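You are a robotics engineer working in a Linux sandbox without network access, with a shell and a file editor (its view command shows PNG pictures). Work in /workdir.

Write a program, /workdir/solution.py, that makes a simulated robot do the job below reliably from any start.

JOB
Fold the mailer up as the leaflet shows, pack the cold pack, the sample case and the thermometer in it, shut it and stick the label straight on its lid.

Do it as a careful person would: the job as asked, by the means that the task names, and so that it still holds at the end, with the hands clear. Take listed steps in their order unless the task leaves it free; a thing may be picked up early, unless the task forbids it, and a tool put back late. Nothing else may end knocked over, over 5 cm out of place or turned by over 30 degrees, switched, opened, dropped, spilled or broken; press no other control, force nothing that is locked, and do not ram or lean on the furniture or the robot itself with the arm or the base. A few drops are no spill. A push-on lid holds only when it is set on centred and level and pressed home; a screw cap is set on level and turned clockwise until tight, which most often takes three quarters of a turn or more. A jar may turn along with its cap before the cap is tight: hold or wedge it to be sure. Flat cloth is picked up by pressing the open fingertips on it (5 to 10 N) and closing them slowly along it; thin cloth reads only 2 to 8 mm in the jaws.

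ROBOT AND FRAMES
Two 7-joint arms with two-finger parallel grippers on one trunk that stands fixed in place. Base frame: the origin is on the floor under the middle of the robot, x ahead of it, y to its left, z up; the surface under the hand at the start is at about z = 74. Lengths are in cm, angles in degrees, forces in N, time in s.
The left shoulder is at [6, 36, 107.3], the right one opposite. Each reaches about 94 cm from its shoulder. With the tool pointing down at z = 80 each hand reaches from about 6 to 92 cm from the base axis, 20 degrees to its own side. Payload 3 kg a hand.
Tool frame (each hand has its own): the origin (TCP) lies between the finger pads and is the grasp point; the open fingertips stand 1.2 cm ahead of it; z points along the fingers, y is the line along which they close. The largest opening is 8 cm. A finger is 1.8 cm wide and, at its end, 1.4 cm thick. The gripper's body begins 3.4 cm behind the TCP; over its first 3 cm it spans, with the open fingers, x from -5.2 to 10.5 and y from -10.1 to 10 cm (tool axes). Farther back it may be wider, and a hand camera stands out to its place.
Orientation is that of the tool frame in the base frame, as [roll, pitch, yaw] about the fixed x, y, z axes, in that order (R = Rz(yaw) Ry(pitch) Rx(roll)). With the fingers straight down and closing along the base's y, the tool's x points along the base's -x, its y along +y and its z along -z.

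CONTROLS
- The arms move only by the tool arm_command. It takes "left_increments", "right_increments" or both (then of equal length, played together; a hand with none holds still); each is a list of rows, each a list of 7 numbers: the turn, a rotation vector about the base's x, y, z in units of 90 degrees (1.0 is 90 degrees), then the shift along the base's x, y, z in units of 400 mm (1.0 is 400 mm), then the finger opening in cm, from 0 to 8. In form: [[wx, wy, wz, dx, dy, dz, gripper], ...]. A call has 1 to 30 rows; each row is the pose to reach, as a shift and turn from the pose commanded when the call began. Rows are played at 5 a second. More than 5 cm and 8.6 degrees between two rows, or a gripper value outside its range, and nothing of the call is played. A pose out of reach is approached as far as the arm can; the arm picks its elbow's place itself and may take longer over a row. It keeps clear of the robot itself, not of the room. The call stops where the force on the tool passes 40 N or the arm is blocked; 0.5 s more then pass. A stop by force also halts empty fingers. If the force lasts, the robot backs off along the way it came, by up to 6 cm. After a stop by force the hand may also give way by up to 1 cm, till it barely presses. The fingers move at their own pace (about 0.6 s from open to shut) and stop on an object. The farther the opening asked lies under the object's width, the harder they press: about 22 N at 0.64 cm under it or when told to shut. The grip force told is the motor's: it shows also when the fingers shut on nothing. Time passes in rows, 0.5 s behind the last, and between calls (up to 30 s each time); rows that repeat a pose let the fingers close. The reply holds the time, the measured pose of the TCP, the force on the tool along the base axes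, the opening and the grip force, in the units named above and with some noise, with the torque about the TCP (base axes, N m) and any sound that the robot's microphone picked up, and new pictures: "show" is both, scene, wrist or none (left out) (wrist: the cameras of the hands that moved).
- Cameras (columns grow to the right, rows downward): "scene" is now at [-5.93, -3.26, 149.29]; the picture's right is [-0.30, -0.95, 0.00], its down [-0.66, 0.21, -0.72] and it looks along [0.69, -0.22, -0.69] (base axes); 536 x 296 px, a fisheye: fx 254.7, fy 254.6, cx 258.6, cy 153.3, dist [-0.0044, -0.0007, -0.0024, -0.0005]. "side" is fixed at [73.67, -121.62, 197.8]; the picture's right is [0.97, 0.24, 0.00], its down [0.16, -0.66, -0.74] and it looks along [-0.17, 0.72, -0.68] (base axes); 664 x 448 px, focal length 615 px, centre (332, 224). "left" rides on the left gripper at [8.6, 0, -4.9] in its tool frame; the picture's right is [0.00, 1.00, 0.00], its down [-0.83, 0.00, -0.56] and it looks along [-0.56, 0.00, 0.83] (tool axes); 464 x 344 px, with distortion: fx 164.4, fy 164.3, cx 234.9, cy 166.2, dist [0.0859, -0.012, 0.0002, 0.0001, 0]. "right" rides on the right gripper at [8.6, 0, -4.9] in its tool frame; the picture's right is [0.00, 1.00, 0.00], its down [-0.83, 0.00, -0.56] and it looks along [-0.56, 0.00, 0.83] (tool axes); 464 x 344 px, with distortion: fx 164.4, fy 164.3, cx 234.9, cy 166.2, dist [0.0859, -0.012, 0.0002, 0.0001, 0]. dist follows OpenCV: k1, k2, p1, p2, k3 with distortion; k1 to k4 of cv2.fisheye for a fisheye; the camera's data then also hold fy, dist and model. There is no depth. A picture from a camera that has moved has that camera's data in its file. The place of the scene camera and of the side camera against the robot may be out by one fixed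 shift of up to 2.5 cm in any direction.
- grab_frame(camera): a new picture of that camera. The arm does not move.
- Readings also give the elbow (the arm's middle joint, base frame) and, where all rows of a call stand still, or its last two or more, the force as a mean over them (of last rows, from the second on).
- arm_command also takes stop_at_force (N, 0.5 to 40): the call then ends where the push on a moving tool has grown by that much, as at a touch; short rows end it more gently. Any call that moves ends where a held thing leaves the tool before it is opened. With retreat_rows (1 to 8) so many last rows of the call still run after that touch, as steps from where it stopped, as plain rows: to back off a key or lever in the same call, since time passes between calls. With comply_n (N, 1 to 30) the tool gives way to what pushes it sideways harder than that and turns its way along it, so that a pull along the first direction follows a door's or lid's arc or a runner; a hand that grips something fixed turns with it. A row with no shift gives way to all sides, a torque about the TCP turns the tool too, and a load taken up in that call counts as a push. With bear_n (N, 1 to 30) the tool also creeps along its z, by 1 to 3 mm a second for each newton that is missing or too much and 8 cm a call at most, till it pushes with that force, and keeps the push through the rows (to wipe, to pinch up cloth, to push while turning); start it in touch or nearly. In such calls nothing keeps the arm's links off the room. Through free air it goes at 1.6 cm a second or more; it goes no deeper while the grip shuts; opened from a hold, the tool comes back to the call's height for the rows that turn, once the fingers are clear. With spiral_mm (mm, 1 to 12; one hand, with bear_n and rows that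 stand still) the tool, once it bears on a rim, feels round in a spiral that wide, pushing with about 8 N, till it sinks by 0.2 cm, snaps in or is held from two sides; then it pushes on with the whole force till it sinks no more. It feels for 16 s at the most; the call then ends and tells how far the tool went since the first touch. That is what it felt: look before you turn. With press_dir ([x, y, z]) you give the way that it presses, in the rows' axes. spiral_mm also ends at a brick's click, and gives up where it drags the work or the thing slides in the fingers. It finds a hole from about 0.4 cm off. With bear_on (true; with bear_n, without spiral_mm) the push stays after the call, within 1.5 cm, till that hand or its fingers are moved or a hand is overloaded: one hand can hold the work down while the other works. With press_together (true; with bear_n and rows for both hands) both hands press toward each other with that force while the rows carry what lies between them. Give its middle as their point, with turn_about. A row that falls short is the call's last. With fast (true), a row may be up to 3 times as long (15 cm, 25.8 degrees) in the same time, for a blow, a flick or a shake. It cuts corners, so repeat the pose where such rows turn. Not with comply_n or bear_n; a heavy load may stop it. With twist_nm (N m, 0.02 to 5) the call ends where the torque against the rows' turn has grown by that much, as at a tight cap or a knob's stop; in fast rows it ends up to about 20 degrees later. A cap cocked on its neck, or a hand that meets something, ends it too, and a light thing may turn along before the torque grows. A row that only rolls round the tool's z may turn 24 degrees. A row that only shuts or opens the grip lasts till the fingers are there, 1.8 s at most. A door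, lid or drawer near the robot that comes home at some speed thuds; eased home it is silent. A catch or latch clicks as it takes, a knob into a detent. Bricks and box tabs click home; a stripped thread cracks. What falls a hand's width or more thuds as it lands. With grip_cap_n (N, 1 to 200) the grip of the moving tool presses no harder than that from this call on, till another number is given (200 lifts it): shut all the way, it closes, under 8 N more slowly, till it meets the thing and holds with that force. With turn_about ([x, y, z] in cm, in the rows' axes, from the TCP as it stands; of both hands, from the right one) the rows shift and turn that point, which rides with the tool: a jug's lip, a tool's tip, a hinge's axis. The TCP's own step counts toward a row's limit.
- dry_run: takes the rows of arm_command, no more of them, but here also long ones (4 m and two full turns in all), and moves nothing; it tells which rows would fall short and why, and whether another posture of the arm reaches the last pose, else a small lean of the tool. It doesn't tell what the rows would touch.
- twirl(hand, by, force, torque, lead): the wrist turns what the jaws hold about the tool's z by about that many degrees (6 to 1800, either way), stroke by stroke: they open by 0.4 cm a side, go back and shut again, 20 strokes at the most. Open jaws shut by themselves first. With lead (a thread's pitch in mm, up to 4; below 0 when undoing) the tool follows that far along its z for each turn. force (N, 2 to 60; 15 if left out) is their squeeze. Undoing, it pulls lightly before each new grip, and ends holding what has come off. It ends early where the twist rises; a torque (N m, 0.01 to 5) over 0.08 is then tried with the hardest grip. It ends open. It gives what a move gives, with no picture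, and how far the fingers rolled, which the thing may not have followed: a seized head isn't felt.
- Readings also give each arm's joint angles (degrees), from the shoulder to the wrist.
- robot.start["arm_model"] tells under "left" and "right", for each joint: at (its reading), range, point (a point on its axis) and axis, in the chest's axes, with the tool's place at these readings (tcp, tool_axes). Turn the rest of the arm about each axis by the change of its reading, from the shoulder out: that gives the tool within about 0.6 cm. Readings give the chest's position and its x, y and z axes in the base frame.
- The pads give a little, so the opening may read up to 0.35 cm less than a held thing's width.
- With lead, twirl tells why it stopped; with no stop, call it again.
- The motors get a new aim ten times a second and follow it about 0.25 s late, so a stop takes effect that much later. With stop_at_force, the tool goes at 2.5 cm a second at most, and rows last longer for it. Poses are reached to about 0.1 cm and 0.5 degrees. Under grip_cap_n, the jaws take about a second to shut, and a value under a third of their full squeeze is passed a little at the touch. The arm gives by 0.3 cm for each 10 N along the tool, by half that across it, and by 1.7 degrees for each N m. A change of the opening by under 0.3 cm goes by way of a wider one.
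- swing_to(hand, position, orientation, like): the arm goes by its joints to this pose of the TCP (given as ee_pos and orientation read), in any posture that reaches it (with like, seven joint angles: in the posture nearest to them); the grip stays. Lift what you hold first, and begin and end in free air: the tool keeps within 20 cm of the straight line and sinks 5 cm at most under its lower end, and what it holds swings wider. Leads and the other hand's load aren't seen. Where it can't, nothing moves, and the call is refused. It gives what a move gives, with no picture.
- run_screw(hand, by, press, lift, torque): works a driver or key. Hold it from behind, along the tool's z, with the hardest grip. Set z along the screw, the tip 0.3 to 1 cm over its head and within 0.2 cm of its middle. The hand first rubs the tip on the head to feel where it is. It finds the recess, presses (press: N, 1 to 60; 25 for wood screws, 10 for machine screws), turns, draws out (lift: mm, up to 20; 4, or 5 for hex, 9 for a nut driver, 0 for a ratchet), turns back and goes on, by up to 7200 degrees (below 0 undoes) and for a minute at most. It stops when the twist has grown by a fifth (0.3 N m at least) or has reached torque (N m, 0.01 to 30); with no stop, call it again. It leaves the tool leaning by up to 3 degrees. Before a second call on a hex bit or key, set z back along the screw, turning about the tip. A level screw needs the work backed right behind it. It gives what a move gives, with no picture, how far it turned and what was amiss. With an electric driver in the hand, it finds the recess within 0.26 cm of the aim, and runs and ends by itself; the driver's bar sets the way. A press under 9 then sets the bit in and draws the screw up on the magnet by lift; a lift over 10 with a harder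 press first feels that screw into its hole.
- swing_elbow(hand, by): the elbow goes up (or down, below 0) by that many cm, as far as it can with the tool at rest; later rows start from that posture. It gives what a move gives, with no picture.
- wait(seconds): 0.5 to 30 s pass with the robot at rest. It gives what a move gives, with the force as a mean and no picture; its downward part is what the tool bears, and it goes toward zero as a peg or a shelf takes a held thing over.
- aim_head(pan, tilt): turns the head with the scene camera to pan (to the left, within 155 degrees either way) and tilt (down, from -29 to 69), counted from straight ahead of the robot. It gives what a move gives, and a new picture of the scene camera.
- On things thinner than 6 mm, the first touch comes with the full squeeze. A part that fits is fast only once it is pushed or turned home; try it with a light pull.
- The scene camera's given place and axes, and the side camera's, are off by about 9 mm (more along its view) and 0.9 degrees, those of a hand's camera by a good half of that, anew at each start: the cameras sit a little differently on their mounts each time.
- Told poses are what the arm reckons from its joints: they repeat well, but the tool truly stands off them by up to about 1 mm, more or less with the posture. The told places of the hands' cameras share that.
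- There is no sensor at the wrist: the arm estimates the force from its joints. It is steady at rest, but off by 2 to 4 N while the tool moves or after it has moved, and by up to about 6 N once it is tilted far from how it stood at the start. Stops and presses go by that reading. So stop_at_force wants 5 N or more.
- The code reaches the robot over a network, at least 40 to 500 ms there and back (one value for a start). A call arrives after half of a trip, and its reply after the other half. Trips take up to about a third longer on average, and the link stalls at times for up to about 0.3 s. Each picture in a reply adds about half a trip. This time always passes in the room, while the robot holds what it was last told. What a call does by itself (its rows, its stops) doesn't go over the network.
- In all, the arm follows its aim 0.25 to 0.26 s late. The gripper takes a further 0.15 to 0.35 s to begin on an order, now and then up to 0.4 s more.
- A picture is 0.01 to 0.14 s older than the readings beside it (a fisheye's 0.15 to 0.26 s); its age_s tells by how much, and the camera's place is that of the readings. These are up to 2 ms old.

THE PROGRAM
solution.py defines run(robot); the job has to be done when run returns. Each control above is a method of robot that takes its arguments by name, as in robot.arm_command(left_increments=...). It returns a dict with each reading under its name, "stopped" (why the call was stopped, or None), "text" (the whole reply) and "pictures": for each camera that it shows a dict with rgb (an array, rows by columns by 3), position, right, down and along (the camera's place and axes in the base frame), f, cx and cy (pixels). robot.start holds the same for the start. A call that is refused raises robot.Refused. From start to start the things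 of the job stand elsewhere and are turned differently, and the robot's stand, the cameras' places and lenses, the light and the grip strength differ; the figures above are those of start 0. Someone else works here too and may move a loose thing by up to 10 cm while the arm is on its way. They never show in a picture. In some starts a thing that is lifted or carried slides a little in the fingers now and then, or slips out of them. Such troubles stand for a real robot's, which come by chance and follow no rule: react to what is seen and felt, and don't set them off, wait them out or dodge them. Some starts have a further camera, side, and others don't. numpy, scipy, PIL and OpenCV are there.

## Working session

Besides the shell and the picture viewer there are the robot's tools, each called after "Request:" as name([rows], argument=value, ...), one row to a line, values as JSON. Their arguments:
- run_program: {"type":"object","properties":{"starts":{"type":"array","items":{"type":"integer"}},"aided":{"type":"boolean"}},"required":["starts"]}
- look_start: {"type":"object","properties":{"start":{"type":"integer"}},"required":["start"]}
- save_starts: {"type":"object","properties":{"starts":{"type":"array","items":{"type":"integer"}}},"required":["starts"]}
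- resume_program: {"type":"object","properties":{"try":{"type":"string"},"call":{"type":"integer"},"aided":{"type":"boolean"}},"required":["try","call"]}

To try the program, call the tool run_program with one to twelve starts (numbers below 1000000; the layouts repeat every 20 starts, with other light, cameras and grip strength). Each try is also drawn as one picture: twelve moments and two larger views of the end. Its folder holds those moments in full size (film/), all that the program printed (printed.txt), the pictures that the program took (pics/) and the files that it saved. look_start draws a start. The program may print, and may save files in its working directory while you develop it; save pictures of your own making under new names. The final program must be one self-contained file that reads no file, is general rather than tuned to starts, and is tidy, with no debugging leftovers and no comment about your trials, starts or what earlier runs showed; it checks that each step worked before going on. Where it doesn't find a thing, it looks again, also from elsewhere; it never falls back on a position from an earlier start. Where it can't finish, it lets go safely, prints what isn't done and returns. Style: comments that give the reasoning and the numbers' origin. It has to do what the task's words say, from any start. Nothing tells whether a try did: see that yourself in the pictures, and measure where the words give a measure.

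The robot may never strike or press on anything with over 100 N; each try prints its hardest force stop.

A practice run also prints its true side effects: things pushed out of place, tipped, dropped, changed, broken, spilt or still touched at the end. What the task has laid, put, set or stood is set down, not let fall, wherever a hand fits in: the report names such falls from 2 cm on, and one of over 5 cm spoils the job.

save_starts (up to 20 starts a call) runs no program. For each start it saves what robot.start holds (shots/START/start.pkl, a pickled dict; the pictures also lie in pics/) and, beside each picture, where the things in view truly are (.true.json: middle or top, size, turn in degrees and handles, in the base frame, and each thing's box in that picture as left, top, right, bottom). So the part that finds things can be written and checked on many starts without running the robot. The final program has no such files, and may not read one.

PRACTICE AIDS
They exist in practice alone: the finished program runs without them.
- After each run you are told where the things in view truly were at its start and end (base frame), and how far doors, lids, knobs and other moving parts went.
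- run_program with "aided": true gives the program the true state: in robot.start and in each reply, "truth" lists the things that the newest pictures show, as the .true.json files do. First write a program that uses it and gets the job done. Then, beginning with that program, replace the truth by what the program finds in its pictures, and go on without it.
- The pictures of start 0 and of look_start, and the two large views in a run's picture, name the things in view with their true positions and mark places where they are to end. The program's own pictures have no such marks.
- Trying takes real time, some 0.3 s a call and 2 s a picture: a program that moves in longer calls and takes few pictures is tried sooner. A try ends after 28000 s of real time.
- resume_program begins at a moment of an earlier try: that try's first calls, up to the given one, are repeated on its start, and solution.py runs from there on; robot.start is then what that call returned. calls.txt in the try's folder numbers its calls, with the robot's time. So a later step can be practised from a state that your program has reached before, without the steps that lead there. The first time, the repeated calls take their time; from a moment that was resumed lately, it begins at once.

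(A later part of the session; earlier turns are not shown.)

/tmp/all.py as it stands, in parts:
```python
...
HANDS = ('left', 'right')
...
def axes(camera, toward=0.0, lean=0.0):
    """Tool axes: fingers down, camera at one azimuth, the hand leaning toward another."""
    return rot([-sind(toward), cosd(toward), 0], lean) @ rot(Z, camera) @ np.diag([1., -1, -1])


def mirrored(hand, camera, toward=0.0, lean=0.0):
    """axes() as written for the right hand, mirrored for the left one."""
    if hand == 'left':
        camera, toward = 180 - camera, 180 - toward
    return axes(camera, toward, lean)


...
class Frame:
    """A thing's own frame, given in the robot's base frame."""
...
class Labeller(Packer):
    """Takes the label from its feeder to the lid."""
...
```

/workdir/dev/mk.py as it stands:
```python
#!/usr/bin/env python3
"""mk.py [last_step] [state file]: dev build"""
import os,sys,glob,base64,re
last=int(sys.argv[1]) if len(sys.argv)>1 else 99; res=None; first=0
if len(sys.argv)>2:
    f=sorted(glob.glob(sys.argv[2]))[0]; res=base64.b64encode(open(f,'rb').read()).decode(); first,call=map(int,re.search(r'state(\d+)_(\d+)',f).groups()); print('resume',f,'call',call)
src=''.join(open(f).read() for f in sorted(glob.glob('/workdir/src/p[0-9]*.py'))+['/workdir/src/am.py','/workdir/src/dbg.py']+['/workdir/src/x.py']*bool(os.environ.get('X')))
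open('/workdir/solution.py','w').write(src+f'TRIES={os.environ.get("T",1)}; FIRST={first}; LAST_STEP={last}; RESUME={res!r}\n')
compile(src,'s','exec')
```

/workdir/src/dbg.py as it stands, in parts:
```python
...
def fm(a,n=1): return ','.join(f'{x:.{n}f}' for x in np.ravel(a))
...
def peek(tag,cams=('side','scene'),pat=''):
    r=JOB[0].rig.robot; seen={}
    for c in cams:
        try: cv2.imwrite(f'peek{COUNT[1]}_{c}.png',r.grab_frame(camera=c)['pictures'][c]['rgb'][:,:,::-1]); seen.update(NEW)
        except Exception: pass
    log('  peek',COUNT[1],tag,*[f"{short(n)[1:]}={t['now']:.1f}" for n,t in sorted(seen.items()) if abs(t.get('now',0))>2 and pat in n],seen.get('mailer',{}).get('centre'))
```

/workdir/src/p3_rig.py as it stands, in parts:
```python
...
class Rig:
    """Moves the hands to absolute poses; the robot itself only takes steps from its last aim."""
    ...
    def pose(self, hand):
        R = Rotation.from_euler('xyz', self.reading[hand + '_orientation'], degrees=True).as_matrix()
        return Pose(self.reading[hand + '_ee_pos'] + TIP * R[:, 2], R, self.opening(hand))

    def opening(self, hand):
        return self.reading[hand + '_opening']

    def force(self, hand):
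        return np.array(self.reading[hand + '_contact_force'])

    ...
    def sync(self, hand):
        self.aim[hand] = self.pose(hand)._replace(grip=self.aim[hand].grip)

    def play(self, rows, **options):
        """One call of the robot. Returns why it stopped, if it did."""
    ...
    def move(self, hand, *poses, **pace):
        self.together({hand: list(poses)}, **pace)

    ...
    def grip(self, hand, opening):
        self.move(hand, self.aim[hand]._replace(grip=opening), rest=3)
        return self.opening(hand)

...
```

```bash
cd /workdir; cat src/p0_geo.py src/p1_model.py src/p4_scene.py; ls runs/076_start40
```

```text
"""Fold a roll-end mailer, pack it, shut it and label it, with two arms and their hand cameras.

Lengths are in cm, angles in degrees, forces in N. Most poses are written in the mailer's own
frame: u to its right, v to its back (the lid's side), z up from the table, with the origin under
the middle of its floor. Azimuths in that frame: 0 right, 90 back, 180 left, -90 front.
"""
import itertools
from collections import namedtuple
from contextlib import suppress

import cv2
import numpy as np
from scipy.optimize import least_squares
from scipy.spatial.distance import cdist
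from scipy.spatial.transform import Rotation

# ------------------------------------------------------------------------------------ geometry

HANDS = ('left', 'right')
OTHER = {'left': 'right', 'right': 'left'}
SIGN = {'left': -1, 'right': 1}   # the sign of u on that hand's side
TABLE_Z = 74.0                    # from the task's text
TIP = 1.2                         # the fingertips stand this far ahead of the TCP
FINGER = 1.4                      # a fingertip's thickness
HALF_WIDTH = 0.875                # half of its width
X, Y, Z = np.eye(3)

Pose = namedtuple('Pose', 'tip R grip')   # the point between the fingertips, tool axes, opening


class Failed(Exception):
    """A step did not work. It may be tried again after a fresh look."""


class OutOfReach(Failed):
    """The arm did not get to a pose from the posture that it was in."""


def sind(a):
    return np.sin(np.radians(a))


def cosd(a):
    return np.cos(np.radians(a))


def unit(a):
    return np.array([cosd(a), sind(a)])


def wrap(a, period=360):
    return (a + period / 2) % period - period / 2


def rot(axis, angle):
    x, y, z = axis
    k = np.array([[0, -z, y], [z, 0, -x], [-y, x, 0]])
    return np.eye(3) + sind(angle) * k + (1 - cosd(angle)) * k @ k


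def turn_between(a, b):
    """The rotation vector (degrees) that takes axes a to axes b."""
    return Rotation.from_matrix(b @ a.T).as_rotvec(degrees=True)


def axes(camera, toward=0.0, lean=0.0):
    """Tool axes: fingers down, camera at one azimuth, the hand leaning toward another."""
    return rot([-sind(toward), cosd(toward), 0], lean) @ rot(Z, camera) @ np.diag([1., -1, -1])


def mirrored(hand, camera, toward=0.0, lean=0.0):
    """axes() as written for the right hand, mirrored for the left one."""
    if hand == 'left':
        camera, toward = 180 - camera, 180 - toward
    return axes(camera, toward, lean)


def raised(pose, by):
    return pose._replace(tip=pose.tip + by * Z)


def low_corner(R):
    """How far the lowest corner of the shut fingertips lies under their middle."""
    return HALF_WIDTH * abs(R[2, 0]) + FINGER * abs(R[2, 1])


class Frame:
    """A thing's own frame, given in the robot's base frame."""

    def __init__(self, x, y, yaw, z=TABLE_Z):
        self.origin = np.array([x, y, z], float)
        self.yaw = float(yaw)
        self.R = rot(Z, yaw)

    def place(self):
        return np.array([*self.origin[:2], self.yaw])

    def point(self, p):
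        return self.origin + np.asarray(p, float) @ self.R.T

    def local(self, p):
        return (np.asarray(p, float) - self.origin) @ self.R

    def pose(self, tip, R, grip=0.0):
        return Pose(self.point(tip), self.R @ R, grip)

    def hinged(self, v, angle, z=0.0):
        """This frame turned about the line along u through (v, z); above 0 its back goes up."""
        frame = Frame(0, 0, self.yaw)
        frame.R = self.R @ rot(X, angle)
        frame.origin = self.point([0, v, z]) - frame.R @ [0, v, z]
        return frame


BASE = Frame(0, 0, 0)


# ---------------------------------------------------------------------- the things and their sizes
# All sizes were measured in hand-camera pictures of the things.

CARD = 0.3          # the card's thickness; creases turn about its middle
HALF_DEPTH = 6.4    # from the middle of the floor to the front and back creases
LID = 12.45         # from the lid's hinge to the tuck's crease
TUCK = 5.85
LID_TOP = 6.5       # the shut lid's height
ITEMS = {'cold pack': (5.0, 9.0, 1.8), 'sample case': (5.2, 10.0, 2.0), 'thermometer': (3.2, 7.0, 1.6)}
LABEL = (7.0, 9.5, 0.02)
LABEL_Z = TABLE_Z + 7.5   # the top of the feeder


def rect(u0, u1, v0, v1):
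    return np.array([(u0, v0), (u1, v0), (u1, v1), (u0, v1)], float)


FLOOR = rect(-10.3, 10.3, -HALF_DEPTH, HALF_DEPTH)
FEEDER = rect(-6, 6, -2.3, 9.5)   # in the label's frame; the label's front end hangs over it


def blank_panels():
    """name: (parent, a point of the crease, its axis, outline in the flat blank)."""
    ear = np.array([(10, 6.65), (16, 6.65), (16, 10.9), (13.6, 12.2), (10, 12.5)])
    wing = np.array([(9.17, 13), (10.6, 13.4), (12.4, 14.9), (13.9, 17), (14.65, 19.1), (14.55, 22.65),
                     (9.17, 24.6)])
    inner = np.array([(17.3, -6.1), (23.5, -5.8), (23.5, 5.8), (17.3, 6.1)])
    tuck = np.array([(-8.8, 25.15), (8.8, 25.15), (8.6, 29.7), (7.2, 30.9), (-7.2, 30.9), (-8.6, 29.7)])
    panels = {'floor': (None, 0 * X, X, FLOOR),
              'front': ('floor', -6.4 * Y, -X, rect(-10, 10, -12.65, -6.4)),
              'back': ('floor', 6.4 * Y, X, rect(-10, 10, 6.4, 12.7)),
              'lid': ('back', 12.7 * Y, X, rect(-9.17, 9.17, 12.7, 25.15)),
              'tuck': ('lid', 25.15 * Y, X, tuck)}
    for side, s in SIGN.items():
        for name, parent, u, outline in (
                ('front ear', 'front', 10, ear * [1, -1]), ('back ear', 'back', 10, ear),
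                ('outer', 'floor', 10.3, rect(10.3, 16.63, -6.4, 6.4)),
                ('top', side + ' outer', 16.63, rect(16.63, 17.3, -6.1, 6.1)),
                ('inner', side + ' top', 17.3, inner), ('wing', 'lid', 9.17, wing)):
            panels[f'{side} {name}'] = (parent, s * u * X, -s * Y, outline * [s, 1])
    return panels


PANELS = blank_panels()


def slab(outline, height):
    return np.array([(u, v, z) for z in (0, height) for u, v in outline])


SLABS = {name: slab(panel[3], CARD) for name, panel in PANELS.items()}


def mailer_shape(folds):
    """The corners of each panel, for creases folded by these angles."""
    placed = {None: (np.eye(3), np.zeros(3))}
    for name, (parent, point, axis, _) in PANELS.items():
        R, shift = placed[parent]
        turned = R @ rot(axis, folds[name]) if folds.get(name) else R
        placed[name] = turned, shift + (R - turned) @ (point + Z * CARD / 2)
    return [SLABS[name] @ placed[name][0].T + placed[name][1] for name in PANELS]


def block_shape(size):
    return [slab(rect(-size[0] / 2, size[0] / 2, -size[1] / 2, size[1] / 2), size[2])]


def hand_shape(opening):
    """Fingers, body and camera as blocks in tool axes, from the fingertips (task text)."""
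    def block(x0, x1, y0, y1, near, far):
        return slab(rect(x0, x1, y0, y1), near - far) - near * Z
    half = opening / 2
    blocks = [block(-2, 2, -10.1, 10.1, 4.6, 7), block(-5.2, 3.2, -10.3, 10.3, 7, 14),
              block(3, 11.3, -2.1, 2.1, 6.9, 11.6)]
    for s in (-1, 1):
        blocks += [block(-0.9, 0.9, s * half, s * (half + 1.5), 0, 2),
                   np.r_[block(-0.9, 0.9, s * half, s * (half + 1.5), 1, 2),
                         block(-1.1, 1.1, s * half, s * (half + 2.7), 3.6, 4.8)]]
    return blocks



# ------------------------------------------------------------------------------- what is where

GRID = np.stack(np.meshgrid(np.arange(10., 95), np.arange(-60., 65), TABLE_Z, indexing='ij'), -1)[:, :, 0]
GRID_X, GRID_Y = GRID[..., 0], GRID[..., 1]
WORK_PLACE = np.array([48, -3, -90])   # both arms reach the mailer well here, with its front to them

# What the card and the hands sweep in each step (mailer's frame), from their sizes and poses.
FLAPS = [rect(-23.5, 23.5, -6.4, 6.4), rect(-16, 16, -9, 17)]
FLAT = [rect(-23.5, 23.5, -6.4, 6.4), rect(-16, 16, -12.7, 23), rect(-9, 9, 23, 31)]
ROOM = {'front wall': [rect(-4, 4, -20.5, 0)],
        'back wall': FLAT + [rect(-23.5, 23.5, 0, 14)],
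        'left flap': FLAPS + [rect(-43, 0, -8, 4)],
        'right ears': FLAPS + [rect(0, 29, -17, 0), rect(0, 32, 0, 20)],
        'left roll': FLAPS + [rect(-42, 27, -6, 6)],
        'right flap': [rect(0, 30, -13, 17), rect(0, 36, -9, 5)],
        'box': [rect(-47, 14, -8, 17)]}


def from_above(views, material, height=0):
    """A material's mean rating at each centimetre of a level plane."""
    total, count = 0, 0.1
    for view in views:
        pixels = view.project(GRID + height * Z)
        total = total + sample(view.rating[material] * view.clear, pixels)
        count = count + sample(view.clear, pixels)
    return total / count


def peak(image, width):
    """Where a grid's mean over a square of this width stands out most, and that mean."""
    mean, surround = (cv2.blur(image.astype(np.float32), (k, k)).ravel() for k in (width, width + 10))
    best = np.argmax(mean - surround / 2)
    return GRID.reshape(-1, 3)[best] * [1, 1, 0], mean[best]


def distance_to(points, frame, rects):
    """How far each point lies outside some rectangles, seen from above; below 0 inside one."""
    local, rects = frame.local(points)[..., None, :2], np.array(rects)
    outside = np.maximum(rects[:, 0] - local, local - rects[:, 2])
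    return (np.linalg.norm(np.maximum(outside, 0), axis=-1) + np.minimum(outside.max(-1), 0)).min(-1)


def footprint(name):
    return [block_shape(ITEMS[name])[0][:4, :2]]


def apart(a, b, period=360):
    """How much two frames differ; 5 degrees count as 1 cm."""
    return np.linalg.norm(a.origin - b.origin) + abs(wrap(a.yaw - b.yaw, period)) / 5


def facing(yaw):
    """The mailer's yaw, counted so that a half turn takes its front round by the left."""
    return wrap(yaw + 130) - 130


def best_match(inside, round_it, rects):
    """Where on the grid rectangles cover most of one rating and have least of another round them."""
    near, matches = GRID[:17, :17] - GRID[8, 8] * [1, 1, 0], []
    for yaw in range(-90, 90, 10):
        gap = distance_to(near, Frame(0, 0, yaw), rects)
        core, ring = ramp(gap, 0.5, -0.5), ramp(abs(gap - 1.5), 1, 0)
        score = cv2.filter2D(inside, -1, core / core.sum()) - cv2.filter2D(round_it, -1, ring / ring.sum())
        matches.append((Frame(*GRID.reshape(-1, 3)[score.argmax(), :2], yaw), score.max()))
    return max(matches, key=lambda match: match[1])


def fit_block(view, material, size, frame, reach=0):
    """The frame of a block that lies within reach of where it is expected, and how well it fits."""
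    shape, place, z = block_shape(size), frame.place(), frame.origin[2]
    if reach:
        place = search(view, material, shape, around(place, reach, 2, range(-90, 90, 30)), z, 1)
    centimetre = np.clip(view.focal[0] / view.depth(frame.origin), 5, 12).round()
    place, share = fit_outline([view], material, lambda place: [view.pixels(shape, Frame(*place, z))],
                               place, np.array([1, 1, 10]), (centimetre, centimetre, 4, 3))
    return Frame(*place, z), share


class Scene:
    """What the pictures have shown of the table and the things on it."""

    def __init__(self, rig):
        self.rig = rig
        self.edge = self.leaflet = None   # x of the table's front edge and of the leaflet's foot
        self.wall = self.leaflet_end = None   # y of the room's wall and of the leaflet's left end
        self.box = self.label = None
        self.folds = {name: 0.0 for name in PANELS if name != 'floor'}
        self.items = {}                   # those that still lie on the table

    def calibrate(self, hand):
        """Finds the flat blank, and from four sights of it how the camera sits on its mount."""
        rig, s, blank = self.rig, SIGN[hand], mailer_shape({})
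        overview = rig.look_at(hand, BASE.point([48, -10 * s, 0]), 180, 30, 48)
        tints = sample(overview.tints(), overview.project(GRID))[(abs(GRID_X - 52) < 13) & (abs(GRID_Y) < 40)]
        green = (abs(tints[:, 0] + 0.085) < 0.165) & (tints[:, 1] > -0.1)
        if not green.any():
            raise Failed('the table top is not in sight')
        rig.cast[hand] = np.median(tints[green], 0)
        overview.set_cast(rig.cast[hand])
        place = search(overview, 'card', blank, around([45, 0, 0], 15, 5, range(0, 360, 20)))
        views = [overview] + [rig.look_at(hand, Frame(*place).point(6 * Y), 180 + s * turn, pitch, 35)
                              for turn, pitch in ((-40, 10), (90, 15), (160, 5))]
        rig.home(hand)

        def draw(values):
            for view in views:
                view.set_mount(values[3:])
            return [view.pixels(blank, Frame(*values[:3])) for view in views]
        spread = np.array([3, 3, 5, 0.5, 0.5, 0.5, 0.6, 0.6, 0.6])   # the mount's is in the task's text
        values, share = fit_outline(views, 'card', draw, np.r_[place, np.zeros(6)], spread, (12, 9, 6, 4, 3))
        if share < 0.8:
            raise Failed('the flat mailer is not clearly in sight')
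        self.box, rig.mount[hand] = Frame(*values[:3]), values[3:]
        return views

    def survey(self):
        for hand in HANDS:
            self.rig.home(hand)
        views = self.calibrate('right') + self.calibrate('left')
        views.append(self.rig.look_at('left', BASE.point([46, 30, 0]), 180, 30, 42))
        top = (from_above(views, 'table') > 0.5).astype(np.uint8)
        top = cv2.morphologyEx(top, cv2.MORPH_OPEN, np.ones((5, 5))) > 0
        self.edge = np.quantile(np.where(top, GRID_X, 99).min(0)[top.any(0)], 0.3) - 0.5
        self.wall = np.median(np.where(top, GRID_Y, -99).max(1)[top.any(1)]) + 0.5
        paper = (from_above(views, 'item') > 0.4) & (GRID_X > self.edge + 40)
        self.leaflet = np.quantile(np.where(paper, GRID_X, 99).min(0)[abs(GRID_Y[0]) < 13], 0.3) - 0.5
        past_foot = (abs(GRID_X - self.leaflet - 4) < 2) & (GRID_Y > 0)
        self.leaflet_end = np.where(top & past_foot, GRID_Y, self.wall).min()
        for name in ITEMS:
            if not self.spot_item(name, views[-1]):
                self.find_item(name)
        self.find_label(views)
        for hand in HANDS:
            self.rig.home(hand)

    def table_top(self, margin):
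        """The grid's part that is this far from the table's edge, the wall and the leaflet."""
        beside = (GRID_Y > self.leaflet_end + margin) & (GRID_X < self.leaflet + 12 - margin)
        return ((GRID_X > self.edge + margin) & (GRID_Y < self.wall - margin)
                & (beside | (GRID_X < self.leaflet - margin)))

    def spot_item(self, name, view, where=True):
        """Tells whether a picture shows an item on some part of the table, and notes its place."""
        where &= self.table_top(0.5) & (GRID_Y > self.box.origin[1] - 14)
        where &= distance_to(GRID, self.box, [FLOOR]) > 0
        own, any_item = (from_above([view], kind, ITEMS[name][2] - 0.5) * where for kind in (name, 'item'))
        frame, score = best_match(own * (self.room_for(name) > 0), any_item, footprint(name))
        frame, share = fit_block(view, 'item', ITEMS[name], frame)
        found = score > 0.33 and share > 0.55
< truncated lines 349-355 >
...RID, frame, footprint(other))
                       for other, frame in self.items.items() if other != name] or [99], 0)

    def find_item(self, name):
        """Looks for an item from one place after another: glare or the fingers may hide it."""
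        for spot in ((46, 30), (60, 38), (44, 16), (64, 22), (46, 0)):
            if self.spot_item(name, self.rig.look_at('left', BASE.point([*spot, 0]), 180, 30, 38)):
                return
        raise Failed(f'the {name} is not in sight')

    def find_label(self, views):
        """The label is the white patch over the dark feeder; its free end points away from that."""
        feeder = from_above(views, 'feeder') * (GRID_X > self.edge + 2) * (abs(GRID_Y + 32) < 20)
        place, _ = peak(feeder, 11)
        near = np.hypot(GRID_X - place[0], GRID_Y - place[1]) < 13
        place, _ = peak(from_above(views, 'paper', LABEL_Z - TABLE_Z) * near, 7)
        self.label = Frame(*place, LABEL_Z)
        view = self.see_label()
        turned = Frame(*self.label.place() + [0, 0, 180], LABEL_Z)
        self.label = max(self.label, turned, key=lambda frame: view.cover('feeder', [slab(FEEDER, 0)], frame))

    def see_label(self):
        for azimuth, pitch, distance in ((180, 30, 24), (225, 15, 28), (150, 10, 32)):
            view = self.rig.look_at('right', self.label.origin, azimuth, pitch, distance)
            frame, share = fit_block(view, 'paper', LABEL, self.label, 4)
            if share > 0.7:
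                self.label = frame
                return view
        raise Failed('the label is not in sight on its feeder')

    def fit_box(self, view, place, unsure):
        """Fits the mailer's place and all its folds; the unsure ones may be far off."""
        folds = dict(self.folds)
        for name in unsure:
            folds[name] += max(range(-120, 21, 10), key=lambda by: view.cover(
                'card', mailer_shape({**folds, name: folds[name] + by}), Frame(*place)) - 0.3 * abs(by)
                if folds[name] + by > -10 else -np.inf)

        def draw(values):
            return [view.pixels(mailer_shape(dict(zip(folds, values[3:]))), Frame(*values[:3]))]
        spread = np.array([1, 1, 3] + [10 if name in unsure else 3 for name in folds])
        return fit_outline([view], 'card', draw, [*place, *folds.values()], spread)

    def see_box(self, view, *unsure):
        fits = [self.fit_box(view, self.box.place(), unsure)]
        if fits[0][1] < 0.92:   # someone may have moved it, or creases may have sprung back
            moved = search(view, 'card', mailer_shape(self.folds), around(self.box.place(), 10, 5, (-25, 0, 25)))
            creased = [name for name in self.folds if name in unsure or self.folds[name] > 20]
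            fits += [self.fit_box(view, *guess) for guess in
                     ((moved, unsure), (self.box.place(), 2 * creased), (moved, 2 * creased))]
        best = max(share for _, share in fits)
        if best > 0.85:   # the earlier fits assume less, so they go first if they are about as good
            values = next(values for values, share in fits if share > best - 0.02)
            self.box, self.folds = Frame(*values[:3]), dict(zip(self.folds, values[3:]))
        return best > 0.85

    def crowding(self, place, rects):
        """By how much the rectangles would come nearer than 1.5 cm to what stands on the table."""
        frame = Frame(*place)
        corners = frame.point(slab(np.concatenate(rects), 0))
        rim = np.concatenate([np.linspace(a, b, 5) for a, b in zip(FEEDER, np.roll(FEEDER, 1, 0))])
        gaps = [distance_to(self.label.point(slab(rim, 0)), frame, rects).min(),
                self.leaflet - corners[:, 0].max(), self.wall - corners[:, 1].max(),
                frame.point(3 * Y)[0] - self.edge - 10]   # its weight stays well on the table
        return np.maximum(0, 1.5 - np.array(gaps)).sum()

    def roomy(self, place, rects, reach):
        return min(around(place, reach, 1, [0]),
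                   key=lambda near: 20 * self.crowding(near, rects) + np.linalg.norm((near - place) * [2, 1, 0]))

    def way(self, start, step):
        """Places that lead the mailer to one with room for a step; none if it has room already."""
        start = np.r_[start[:2], facing(start[2])]
        goal = self.roomy(WORK_PLACE, ROOM[step], 22)
        if self.crowding(start, ROOM[step]) < 0.5 and np.all(abs(start - goal) < [4, 5, 5]):
            return []
        places = [start]
        for left in range(int(np.max(abs(goal - start) / [3, 3, 8])) + 1, 1, -1):
            places.append(self.roomy(places[-1] + (goal - places[-1]) / left,
                                     FLAT if step == 'back wall' else FLAPS, 6 * (step != 'box')))
        return places[1:] + [goal]
calls.txt
film
film.png
log.txt
moves.pkl
peek265_side.png
peek266_scene.png
peek267_left.png
peek268_right.png
peek270_side.png
peek271_scene.png
peek272_left.png
peek273_right.png
peek275_side.png
peek276_scene.png
peek277_left.png
peek278_right.png
peek281_side.png
peek282_scene.png
peek283_left.png
peek284_right.png
peek286_side.png
peek287_scene.png
peek288_left.png
peek289_right.png
pics
printed.txt
solution.py
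trace.txt
```

```bash
cd /workdir; cat runs/076_start40/log.txt; cat dev/mont.py; python3 dev/mont.py pics/m.png 2 1.6 0 runs/076_start40/peek267_left.png runs/076_start40/peek288_left.png runs/076_start40/peek268_right.png runs/076_start40/peek289_right.png
```

```text
  peek 269 rocked z3.42 f-2,3,3 o0.96 c0 BW=83.5 FW=83.5 LBE=90.0 LFE=90.0 LIW=107.8 LOW=90.4 LWT=72.3 [48.1, -1.1, 74.2]
  peek 274 open z3.22 f-2,0,1 o1.44 c0 BW=83.1 FW=83.0 LBE=89.7 LFE=89.7 LIW=103.2 LOW=89.5 LWT=71.1 [48.1, -0.9, 74.2]
  peek 279 low z2.62 f-1,-2,2 o1.31 c0 BW=83.1 FW=83.1 LBE=89.7 LFE=89.7 LIW=104.0 LOW=89.6 LWT=70.7 [48.1, -0.9, 74.1]
   TEXT 280  stopped in row 1 (left hand): the held thing left the tool; the commanded pose is now the measured one
  peek 285 press z2.18 f-4,-2,12 o1.34 c0 BW=83.2 FW=83.2 LBE=89.7 LFE=89.7 LIW=103.9 LOW=89.6 LWT=70.8 RFE=62.9 [48.1, -0.9, 74.1]
  peek 290 shut z2.21 f-4,2,16 o0.9 c0 BW=83.4 FW=83.4 LBE=90.0 LFE=90.0 LIW=109.9 LOW=90.0 LWT=70.1 RFE=62.9 [48.2, -1.1, 74.1]
import sys
from PIL import Image
def mont(files,out,cols=3,scale=1.0,rot=0):
    ims=[Image.open(f).convert('RGB') for f in files]
    ims=[i.rotate(rot).resize((int(i.width*scale),int(i.height*scale)),Image.LANCZOS) for i in ims]
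    w=max(i.width for i in ims);h=max(i.height for i in ims)
    W=Image.new('RGB',(w*min(cols,len(ims)),h*((len(ims)+cols-1)//cols)))
    for k,i in enumerate(ims): W.paste(i,((k%cols)*w,(k//cols)*h))
    W.save(out)
if __name__=='__main__':
    mont(sys.argv[5:],sys.argv[1],int(sys.argv[2]),float(sys.argv[3]),int(sys.argv[4]))
```

View /workdir/pics/m.png

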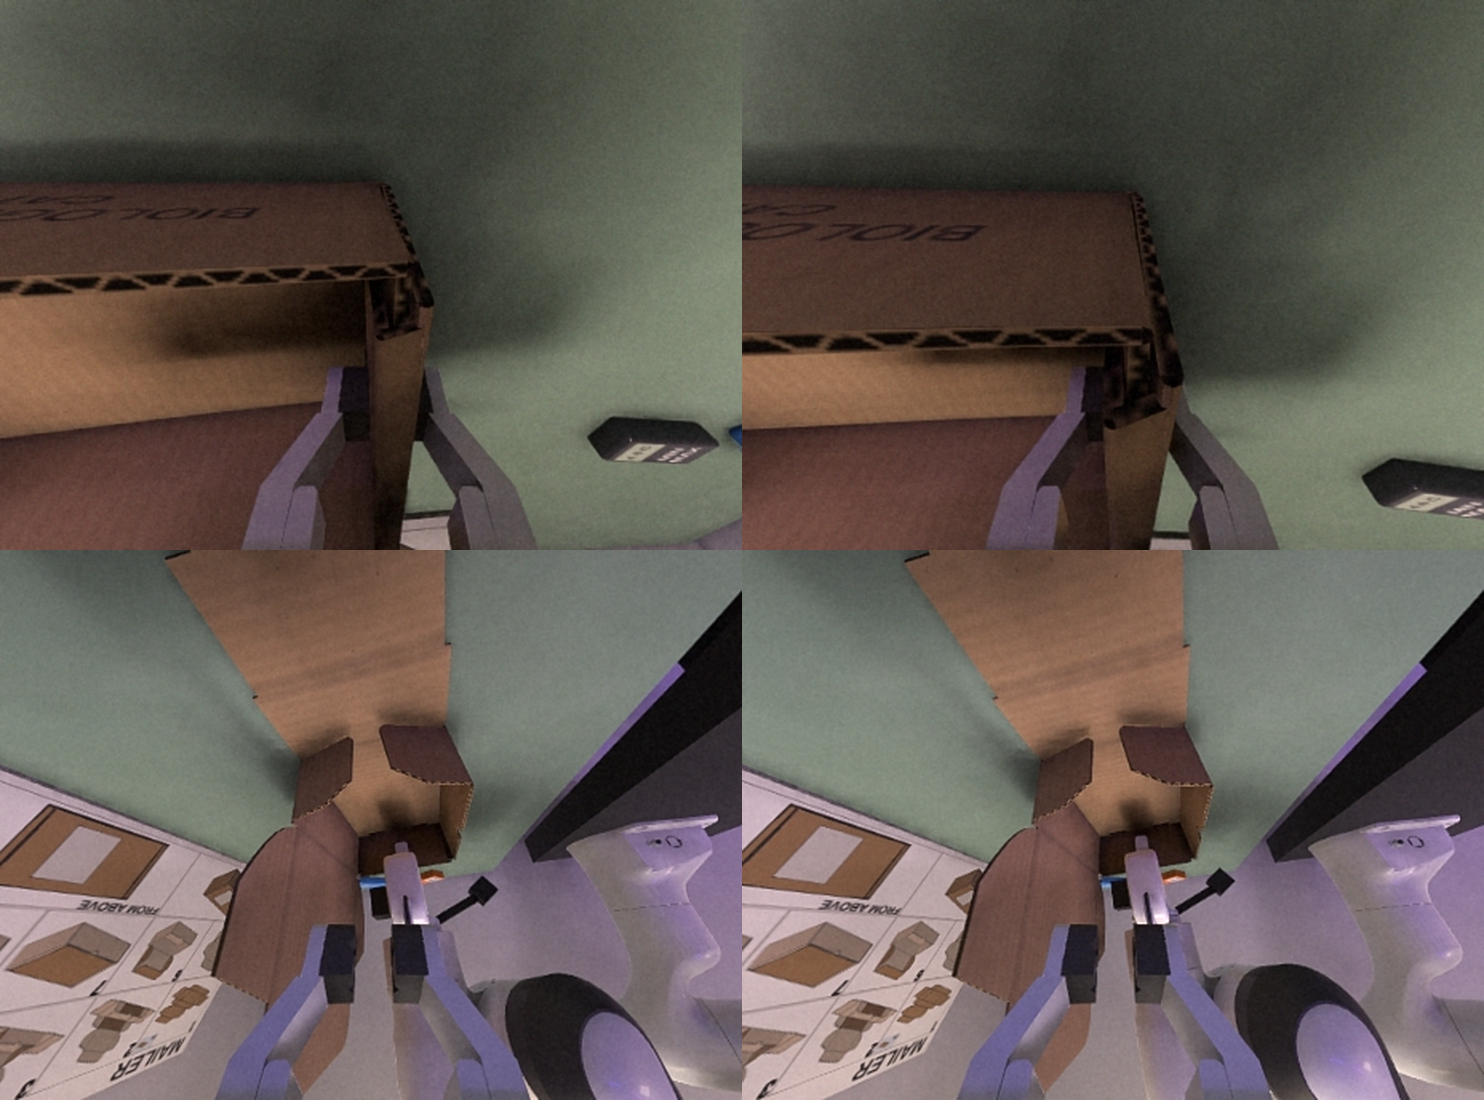

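```bash
cd /workdir; cat > src/x.py <<'E'
def run(robot):
    job=Labeller(Rig(robot)); rig=job.rig; box=job.box=Frame(48,-1,-90); h='left'; s=-1
    for g in HANDS: rig.sync(g)
    rig.aim[h]=box.pose([-(10.45-0.45),0,3.25],mirrored(h,-90,0,-6)); rig.aim['right']=rig.aim['right']._replace(grip=1.2)
    P=lambda t: peek(f'{t} z{rig.pose(h).tip[2]-74:.2f} f{fm(rig.force(h),0)} o{rig.opening(h)} g{rig.reading[h+"_grip_force"]} c{rig.clicks}',('right',),'wall')
    rig.move(h, box.pose([10 * s, 0, 3.25], axes(-90), 0), step=0.2, turn=2); P('up')
    rig.grip(h,1.3)
    rig.move(h, box.pose([9.95 * s, 0, 2.4], axes(-90), 1.3), step=0.2, turn=2); P('low')
    rig.play([{h:box.pose([9.95 * s, 0, 2.4], axes(-90), 0)}]*8,grip_cap_n=6); P('cap6')
    for z in (2.1,1.9,1.7,1.5,1.3):
        rig.move(h, box.pose([9.95 * s, 0, z], axes(-90), 0), step=0.1, turn=2); P('press')
        if rig.clicks>1: break
E
X=1 dev/mk.py 7 'runs/075_start40/state7_2*'
```

```text
resume runs/075_start40/state7_265.pkl call 265
```

Request:
resume_program(try="075_start40", call=294, aided=true)

```text
start 40: the program ran to its end; ended at 526 s after 17 calls; force stops 0; side effects: send box left side is still touched; send box left inner is still touched; send box left roll is still touched; picture: runs/077_start40/film.png
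truly, at the start (base frame, cm): mailer middle [49.9, 4.4, 74.1], turned 162.0 degrees; cold pack middle [59.8, 40.0, 74.9], turned -135.0 degrees; mailer inside top [49.7, 4.0, 74.3], turned 162.0 degrees; sample case middle [45.7, 44.7, 75.0], turned -59.0 degrees; thermometer middle [53.7, 23.0, 74.8], turned 170.0 degrees; label middle [50.3, -37.3, 81.5], turned -69.0 degrees; mailer back wall middle [46.9, -4.7, 74.1], turned to -0.0 degrees (shut 90.0, open 0.0); mailer right back ear middle [34.7, -0.6, 74.1], turned to 0.0 degrees (shut 90.0, open 0.0); mailer right front ear middle [40.5, 17.3, 74.1], turned to -0.0 degrees (shut 90.0, open 0.0); mailer right lid wing middle [33.0, -10.2, 74.1], turned to 0.0 degrees (shut 90.0, open 0.0); mailer lid middle [44.1, -13.6, 74.1], turned to 0.0 degrees (shut 90.0, open 0.0); mailer right outer wall middle [37.0, 8.6, 74.1], turned to 0.0 degrees (shut 90.0, open 0.0); mailer right wall top middle [33.7, 9.6, 74.1], turned to 0.0 degrees (shut 90.0, open 0.0); mailer front wall middle [52.8, 13.5, 74.1], turned to 0.0 degrees (shut 90.0, open 0.0); mailer tuck flap middle [41.3, -22.2, 74.1], turned to -0.0 degrees (shut 90.0, open 0.0); mailer right inner wall middle [30.4, 10.7, 74.1], turned to 0.0 degrees (shut 90.0, open 0.0)
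truly, at the end (base frame, cm): mailer middle [48.1, -1.1, 74.2], turned -90.0 degrees; cold pack middle [59.8, 40.0, 74.9], turned -135.0 degrees; mailer inside top [48.5, -1.1, 74.3], turned -90.0 degrees; sample case middle [45.7, 44.7, 75.0], turned -59.0 degrees; thermometer middle [60.9, 28.7, 74.8], turned 170.0 degrees; label middle [50.3, -37.3, 81.5], turned -69.0 degrees; mailer left outer wall middle [48.1, 9.2, 77.3], turned to 89.9 degrees (shut 90.0, open 0.0); mailer left inner wall middle [48.1, 8.6, 77.5], turned to 100.4 degrees (shut 90.0, open 0.0); mailer left wall top middle [48.1, 8.9, 80.5], turned to 80.0 degrees (shut 90.0, open 0.0); mailer left front ear middle [44.2, 8.9, 77.5], turned to 89.6 degrees (shut 90.0, open 0.0); mailer left back ear middle [51.9, 8.9, 77.5], turned to 89.6 degrees (shut 90.0, open 0.0); mailer right lid wing middle [55.9, -12.6, 86.8], turned to 0.3 degrees (shut 90.0, open 0.0); mailer front wall middle [41.3, -1.1, 77.3], turned to 84.0 degrees (shut 90.0, open 0.0); mailer back wall middle [54.8, -1.1, 77.3], turned to 84.0 degrees (shut 90.0, open 0.0); mailer left lid wing middle [55.9, 10.5, 86.7], turned to 0.3 degrees (shut 90.0, open 0.0); mailer right front ear middle [43.9, -12.4, 77.5], turned to 62.8 degrees (shut 90.0, open 0.0)
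truly, parts that move: mailer back wall turns from 90 (shut) to 0 (open) degrees: -0 at the start, -0 to 84 on the way, 84 at the end; mailer right back ear turns from 90 (shut) to 0 (open) degrees: 0 at the start, 0 to 0 on the way, 0 at the end; mailer right front ear turns from 90 (shut) to 0 (open) degrees: -0 at the start, -0 to 62.9 on the way, 62.8 at the end; mailer right lid wing turns from 90 (shut) to 0 (open) degrees: 0 at the start, 0 to 0.4 on the way, 0.3 at the end; mailer lid turns from 90 (shut) to 0 (open) degrees: 0 at the start, -0.8 to 0 on the way, -0.7 at the end; mailer right outer wall turns from 90 (shut) to 0 (open) degrees: 0 at the start, 0 to 0 on the way, 0 at the end; mailer right wall top turns from 90 (shut) to 0 (open) degrees: 0 at the start, 0 to 0 on the way, 0 at the end; mailer front wall turns from 90 (shut) to 0 (open) degrees: 0 at the start, 0 to 84 on the way, 84 at the end
```

```bash
cd /workdir; cat $(ls -d runs/* | tail -1)/log.txt
```

```text
  peek 267 up z3.33 f-1,1,4 o0.9 g35.7 c0 BW=83.3 FW=83.3 LIW=113.0 LOW=90.1 LWT=67.0 [48.1, -1.0, 74.1]
  peek 270 low z2.42 f-1,1,2 o1.34 g2.1 c0 BW=83.0 FW=83.0 LIW=105.2 LOW=89.6 LWT=69.6 [48.1, -0.8, 74.1]
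  peek 272 cap6 z2.37 f-0,-2,-1 o0.93 g6.7 c0 BW=83.4 FW=83.3 LIW=110.5 LOW=90.0 LWT=69.5 [48.0, -1.1, 74.2]
  peek 274 press z2.36 f-3,0,7 o0.93 g7.7 c0 BW=83.4 FW=83.4 LIW=109.7 LOW=90.0 LWT=70.4 [48.0, -1.1, 74.1]
  peek 276 press z2.20 f-3,0,9 o0.93 g7.2 c0 BW=83.5 FW=83.5 LIW=108.1 LOW=90.0 LWT=72.0 [48.1, -1.1, 74.1]
  peek 278 press z2.19 f-2,-1,13 o0.93 g7.8 c0 BW=83.6 FW=83.6 LIW=107.4 LOW=90.0 LWT=72.7 [48.1, -1.1, 74.2]
  peek 280 press z2.13 f-4,0,17 o0.93 g6.9 c0 BW=83.8 FW=83.8 LIW=103.9 LOW=90.0 LWT=76.3 [48.1, -1.1, 74.2]
   TEXT 281  heard: click, click
  peek 282 press z2.09 f-4,1,20 o0.93 g7.3 c2 BW=84.0 FW=84.0 LIW=100.4 LOW=89.9 LWT=80.0 [48.1, -1.1, 74.2]
```

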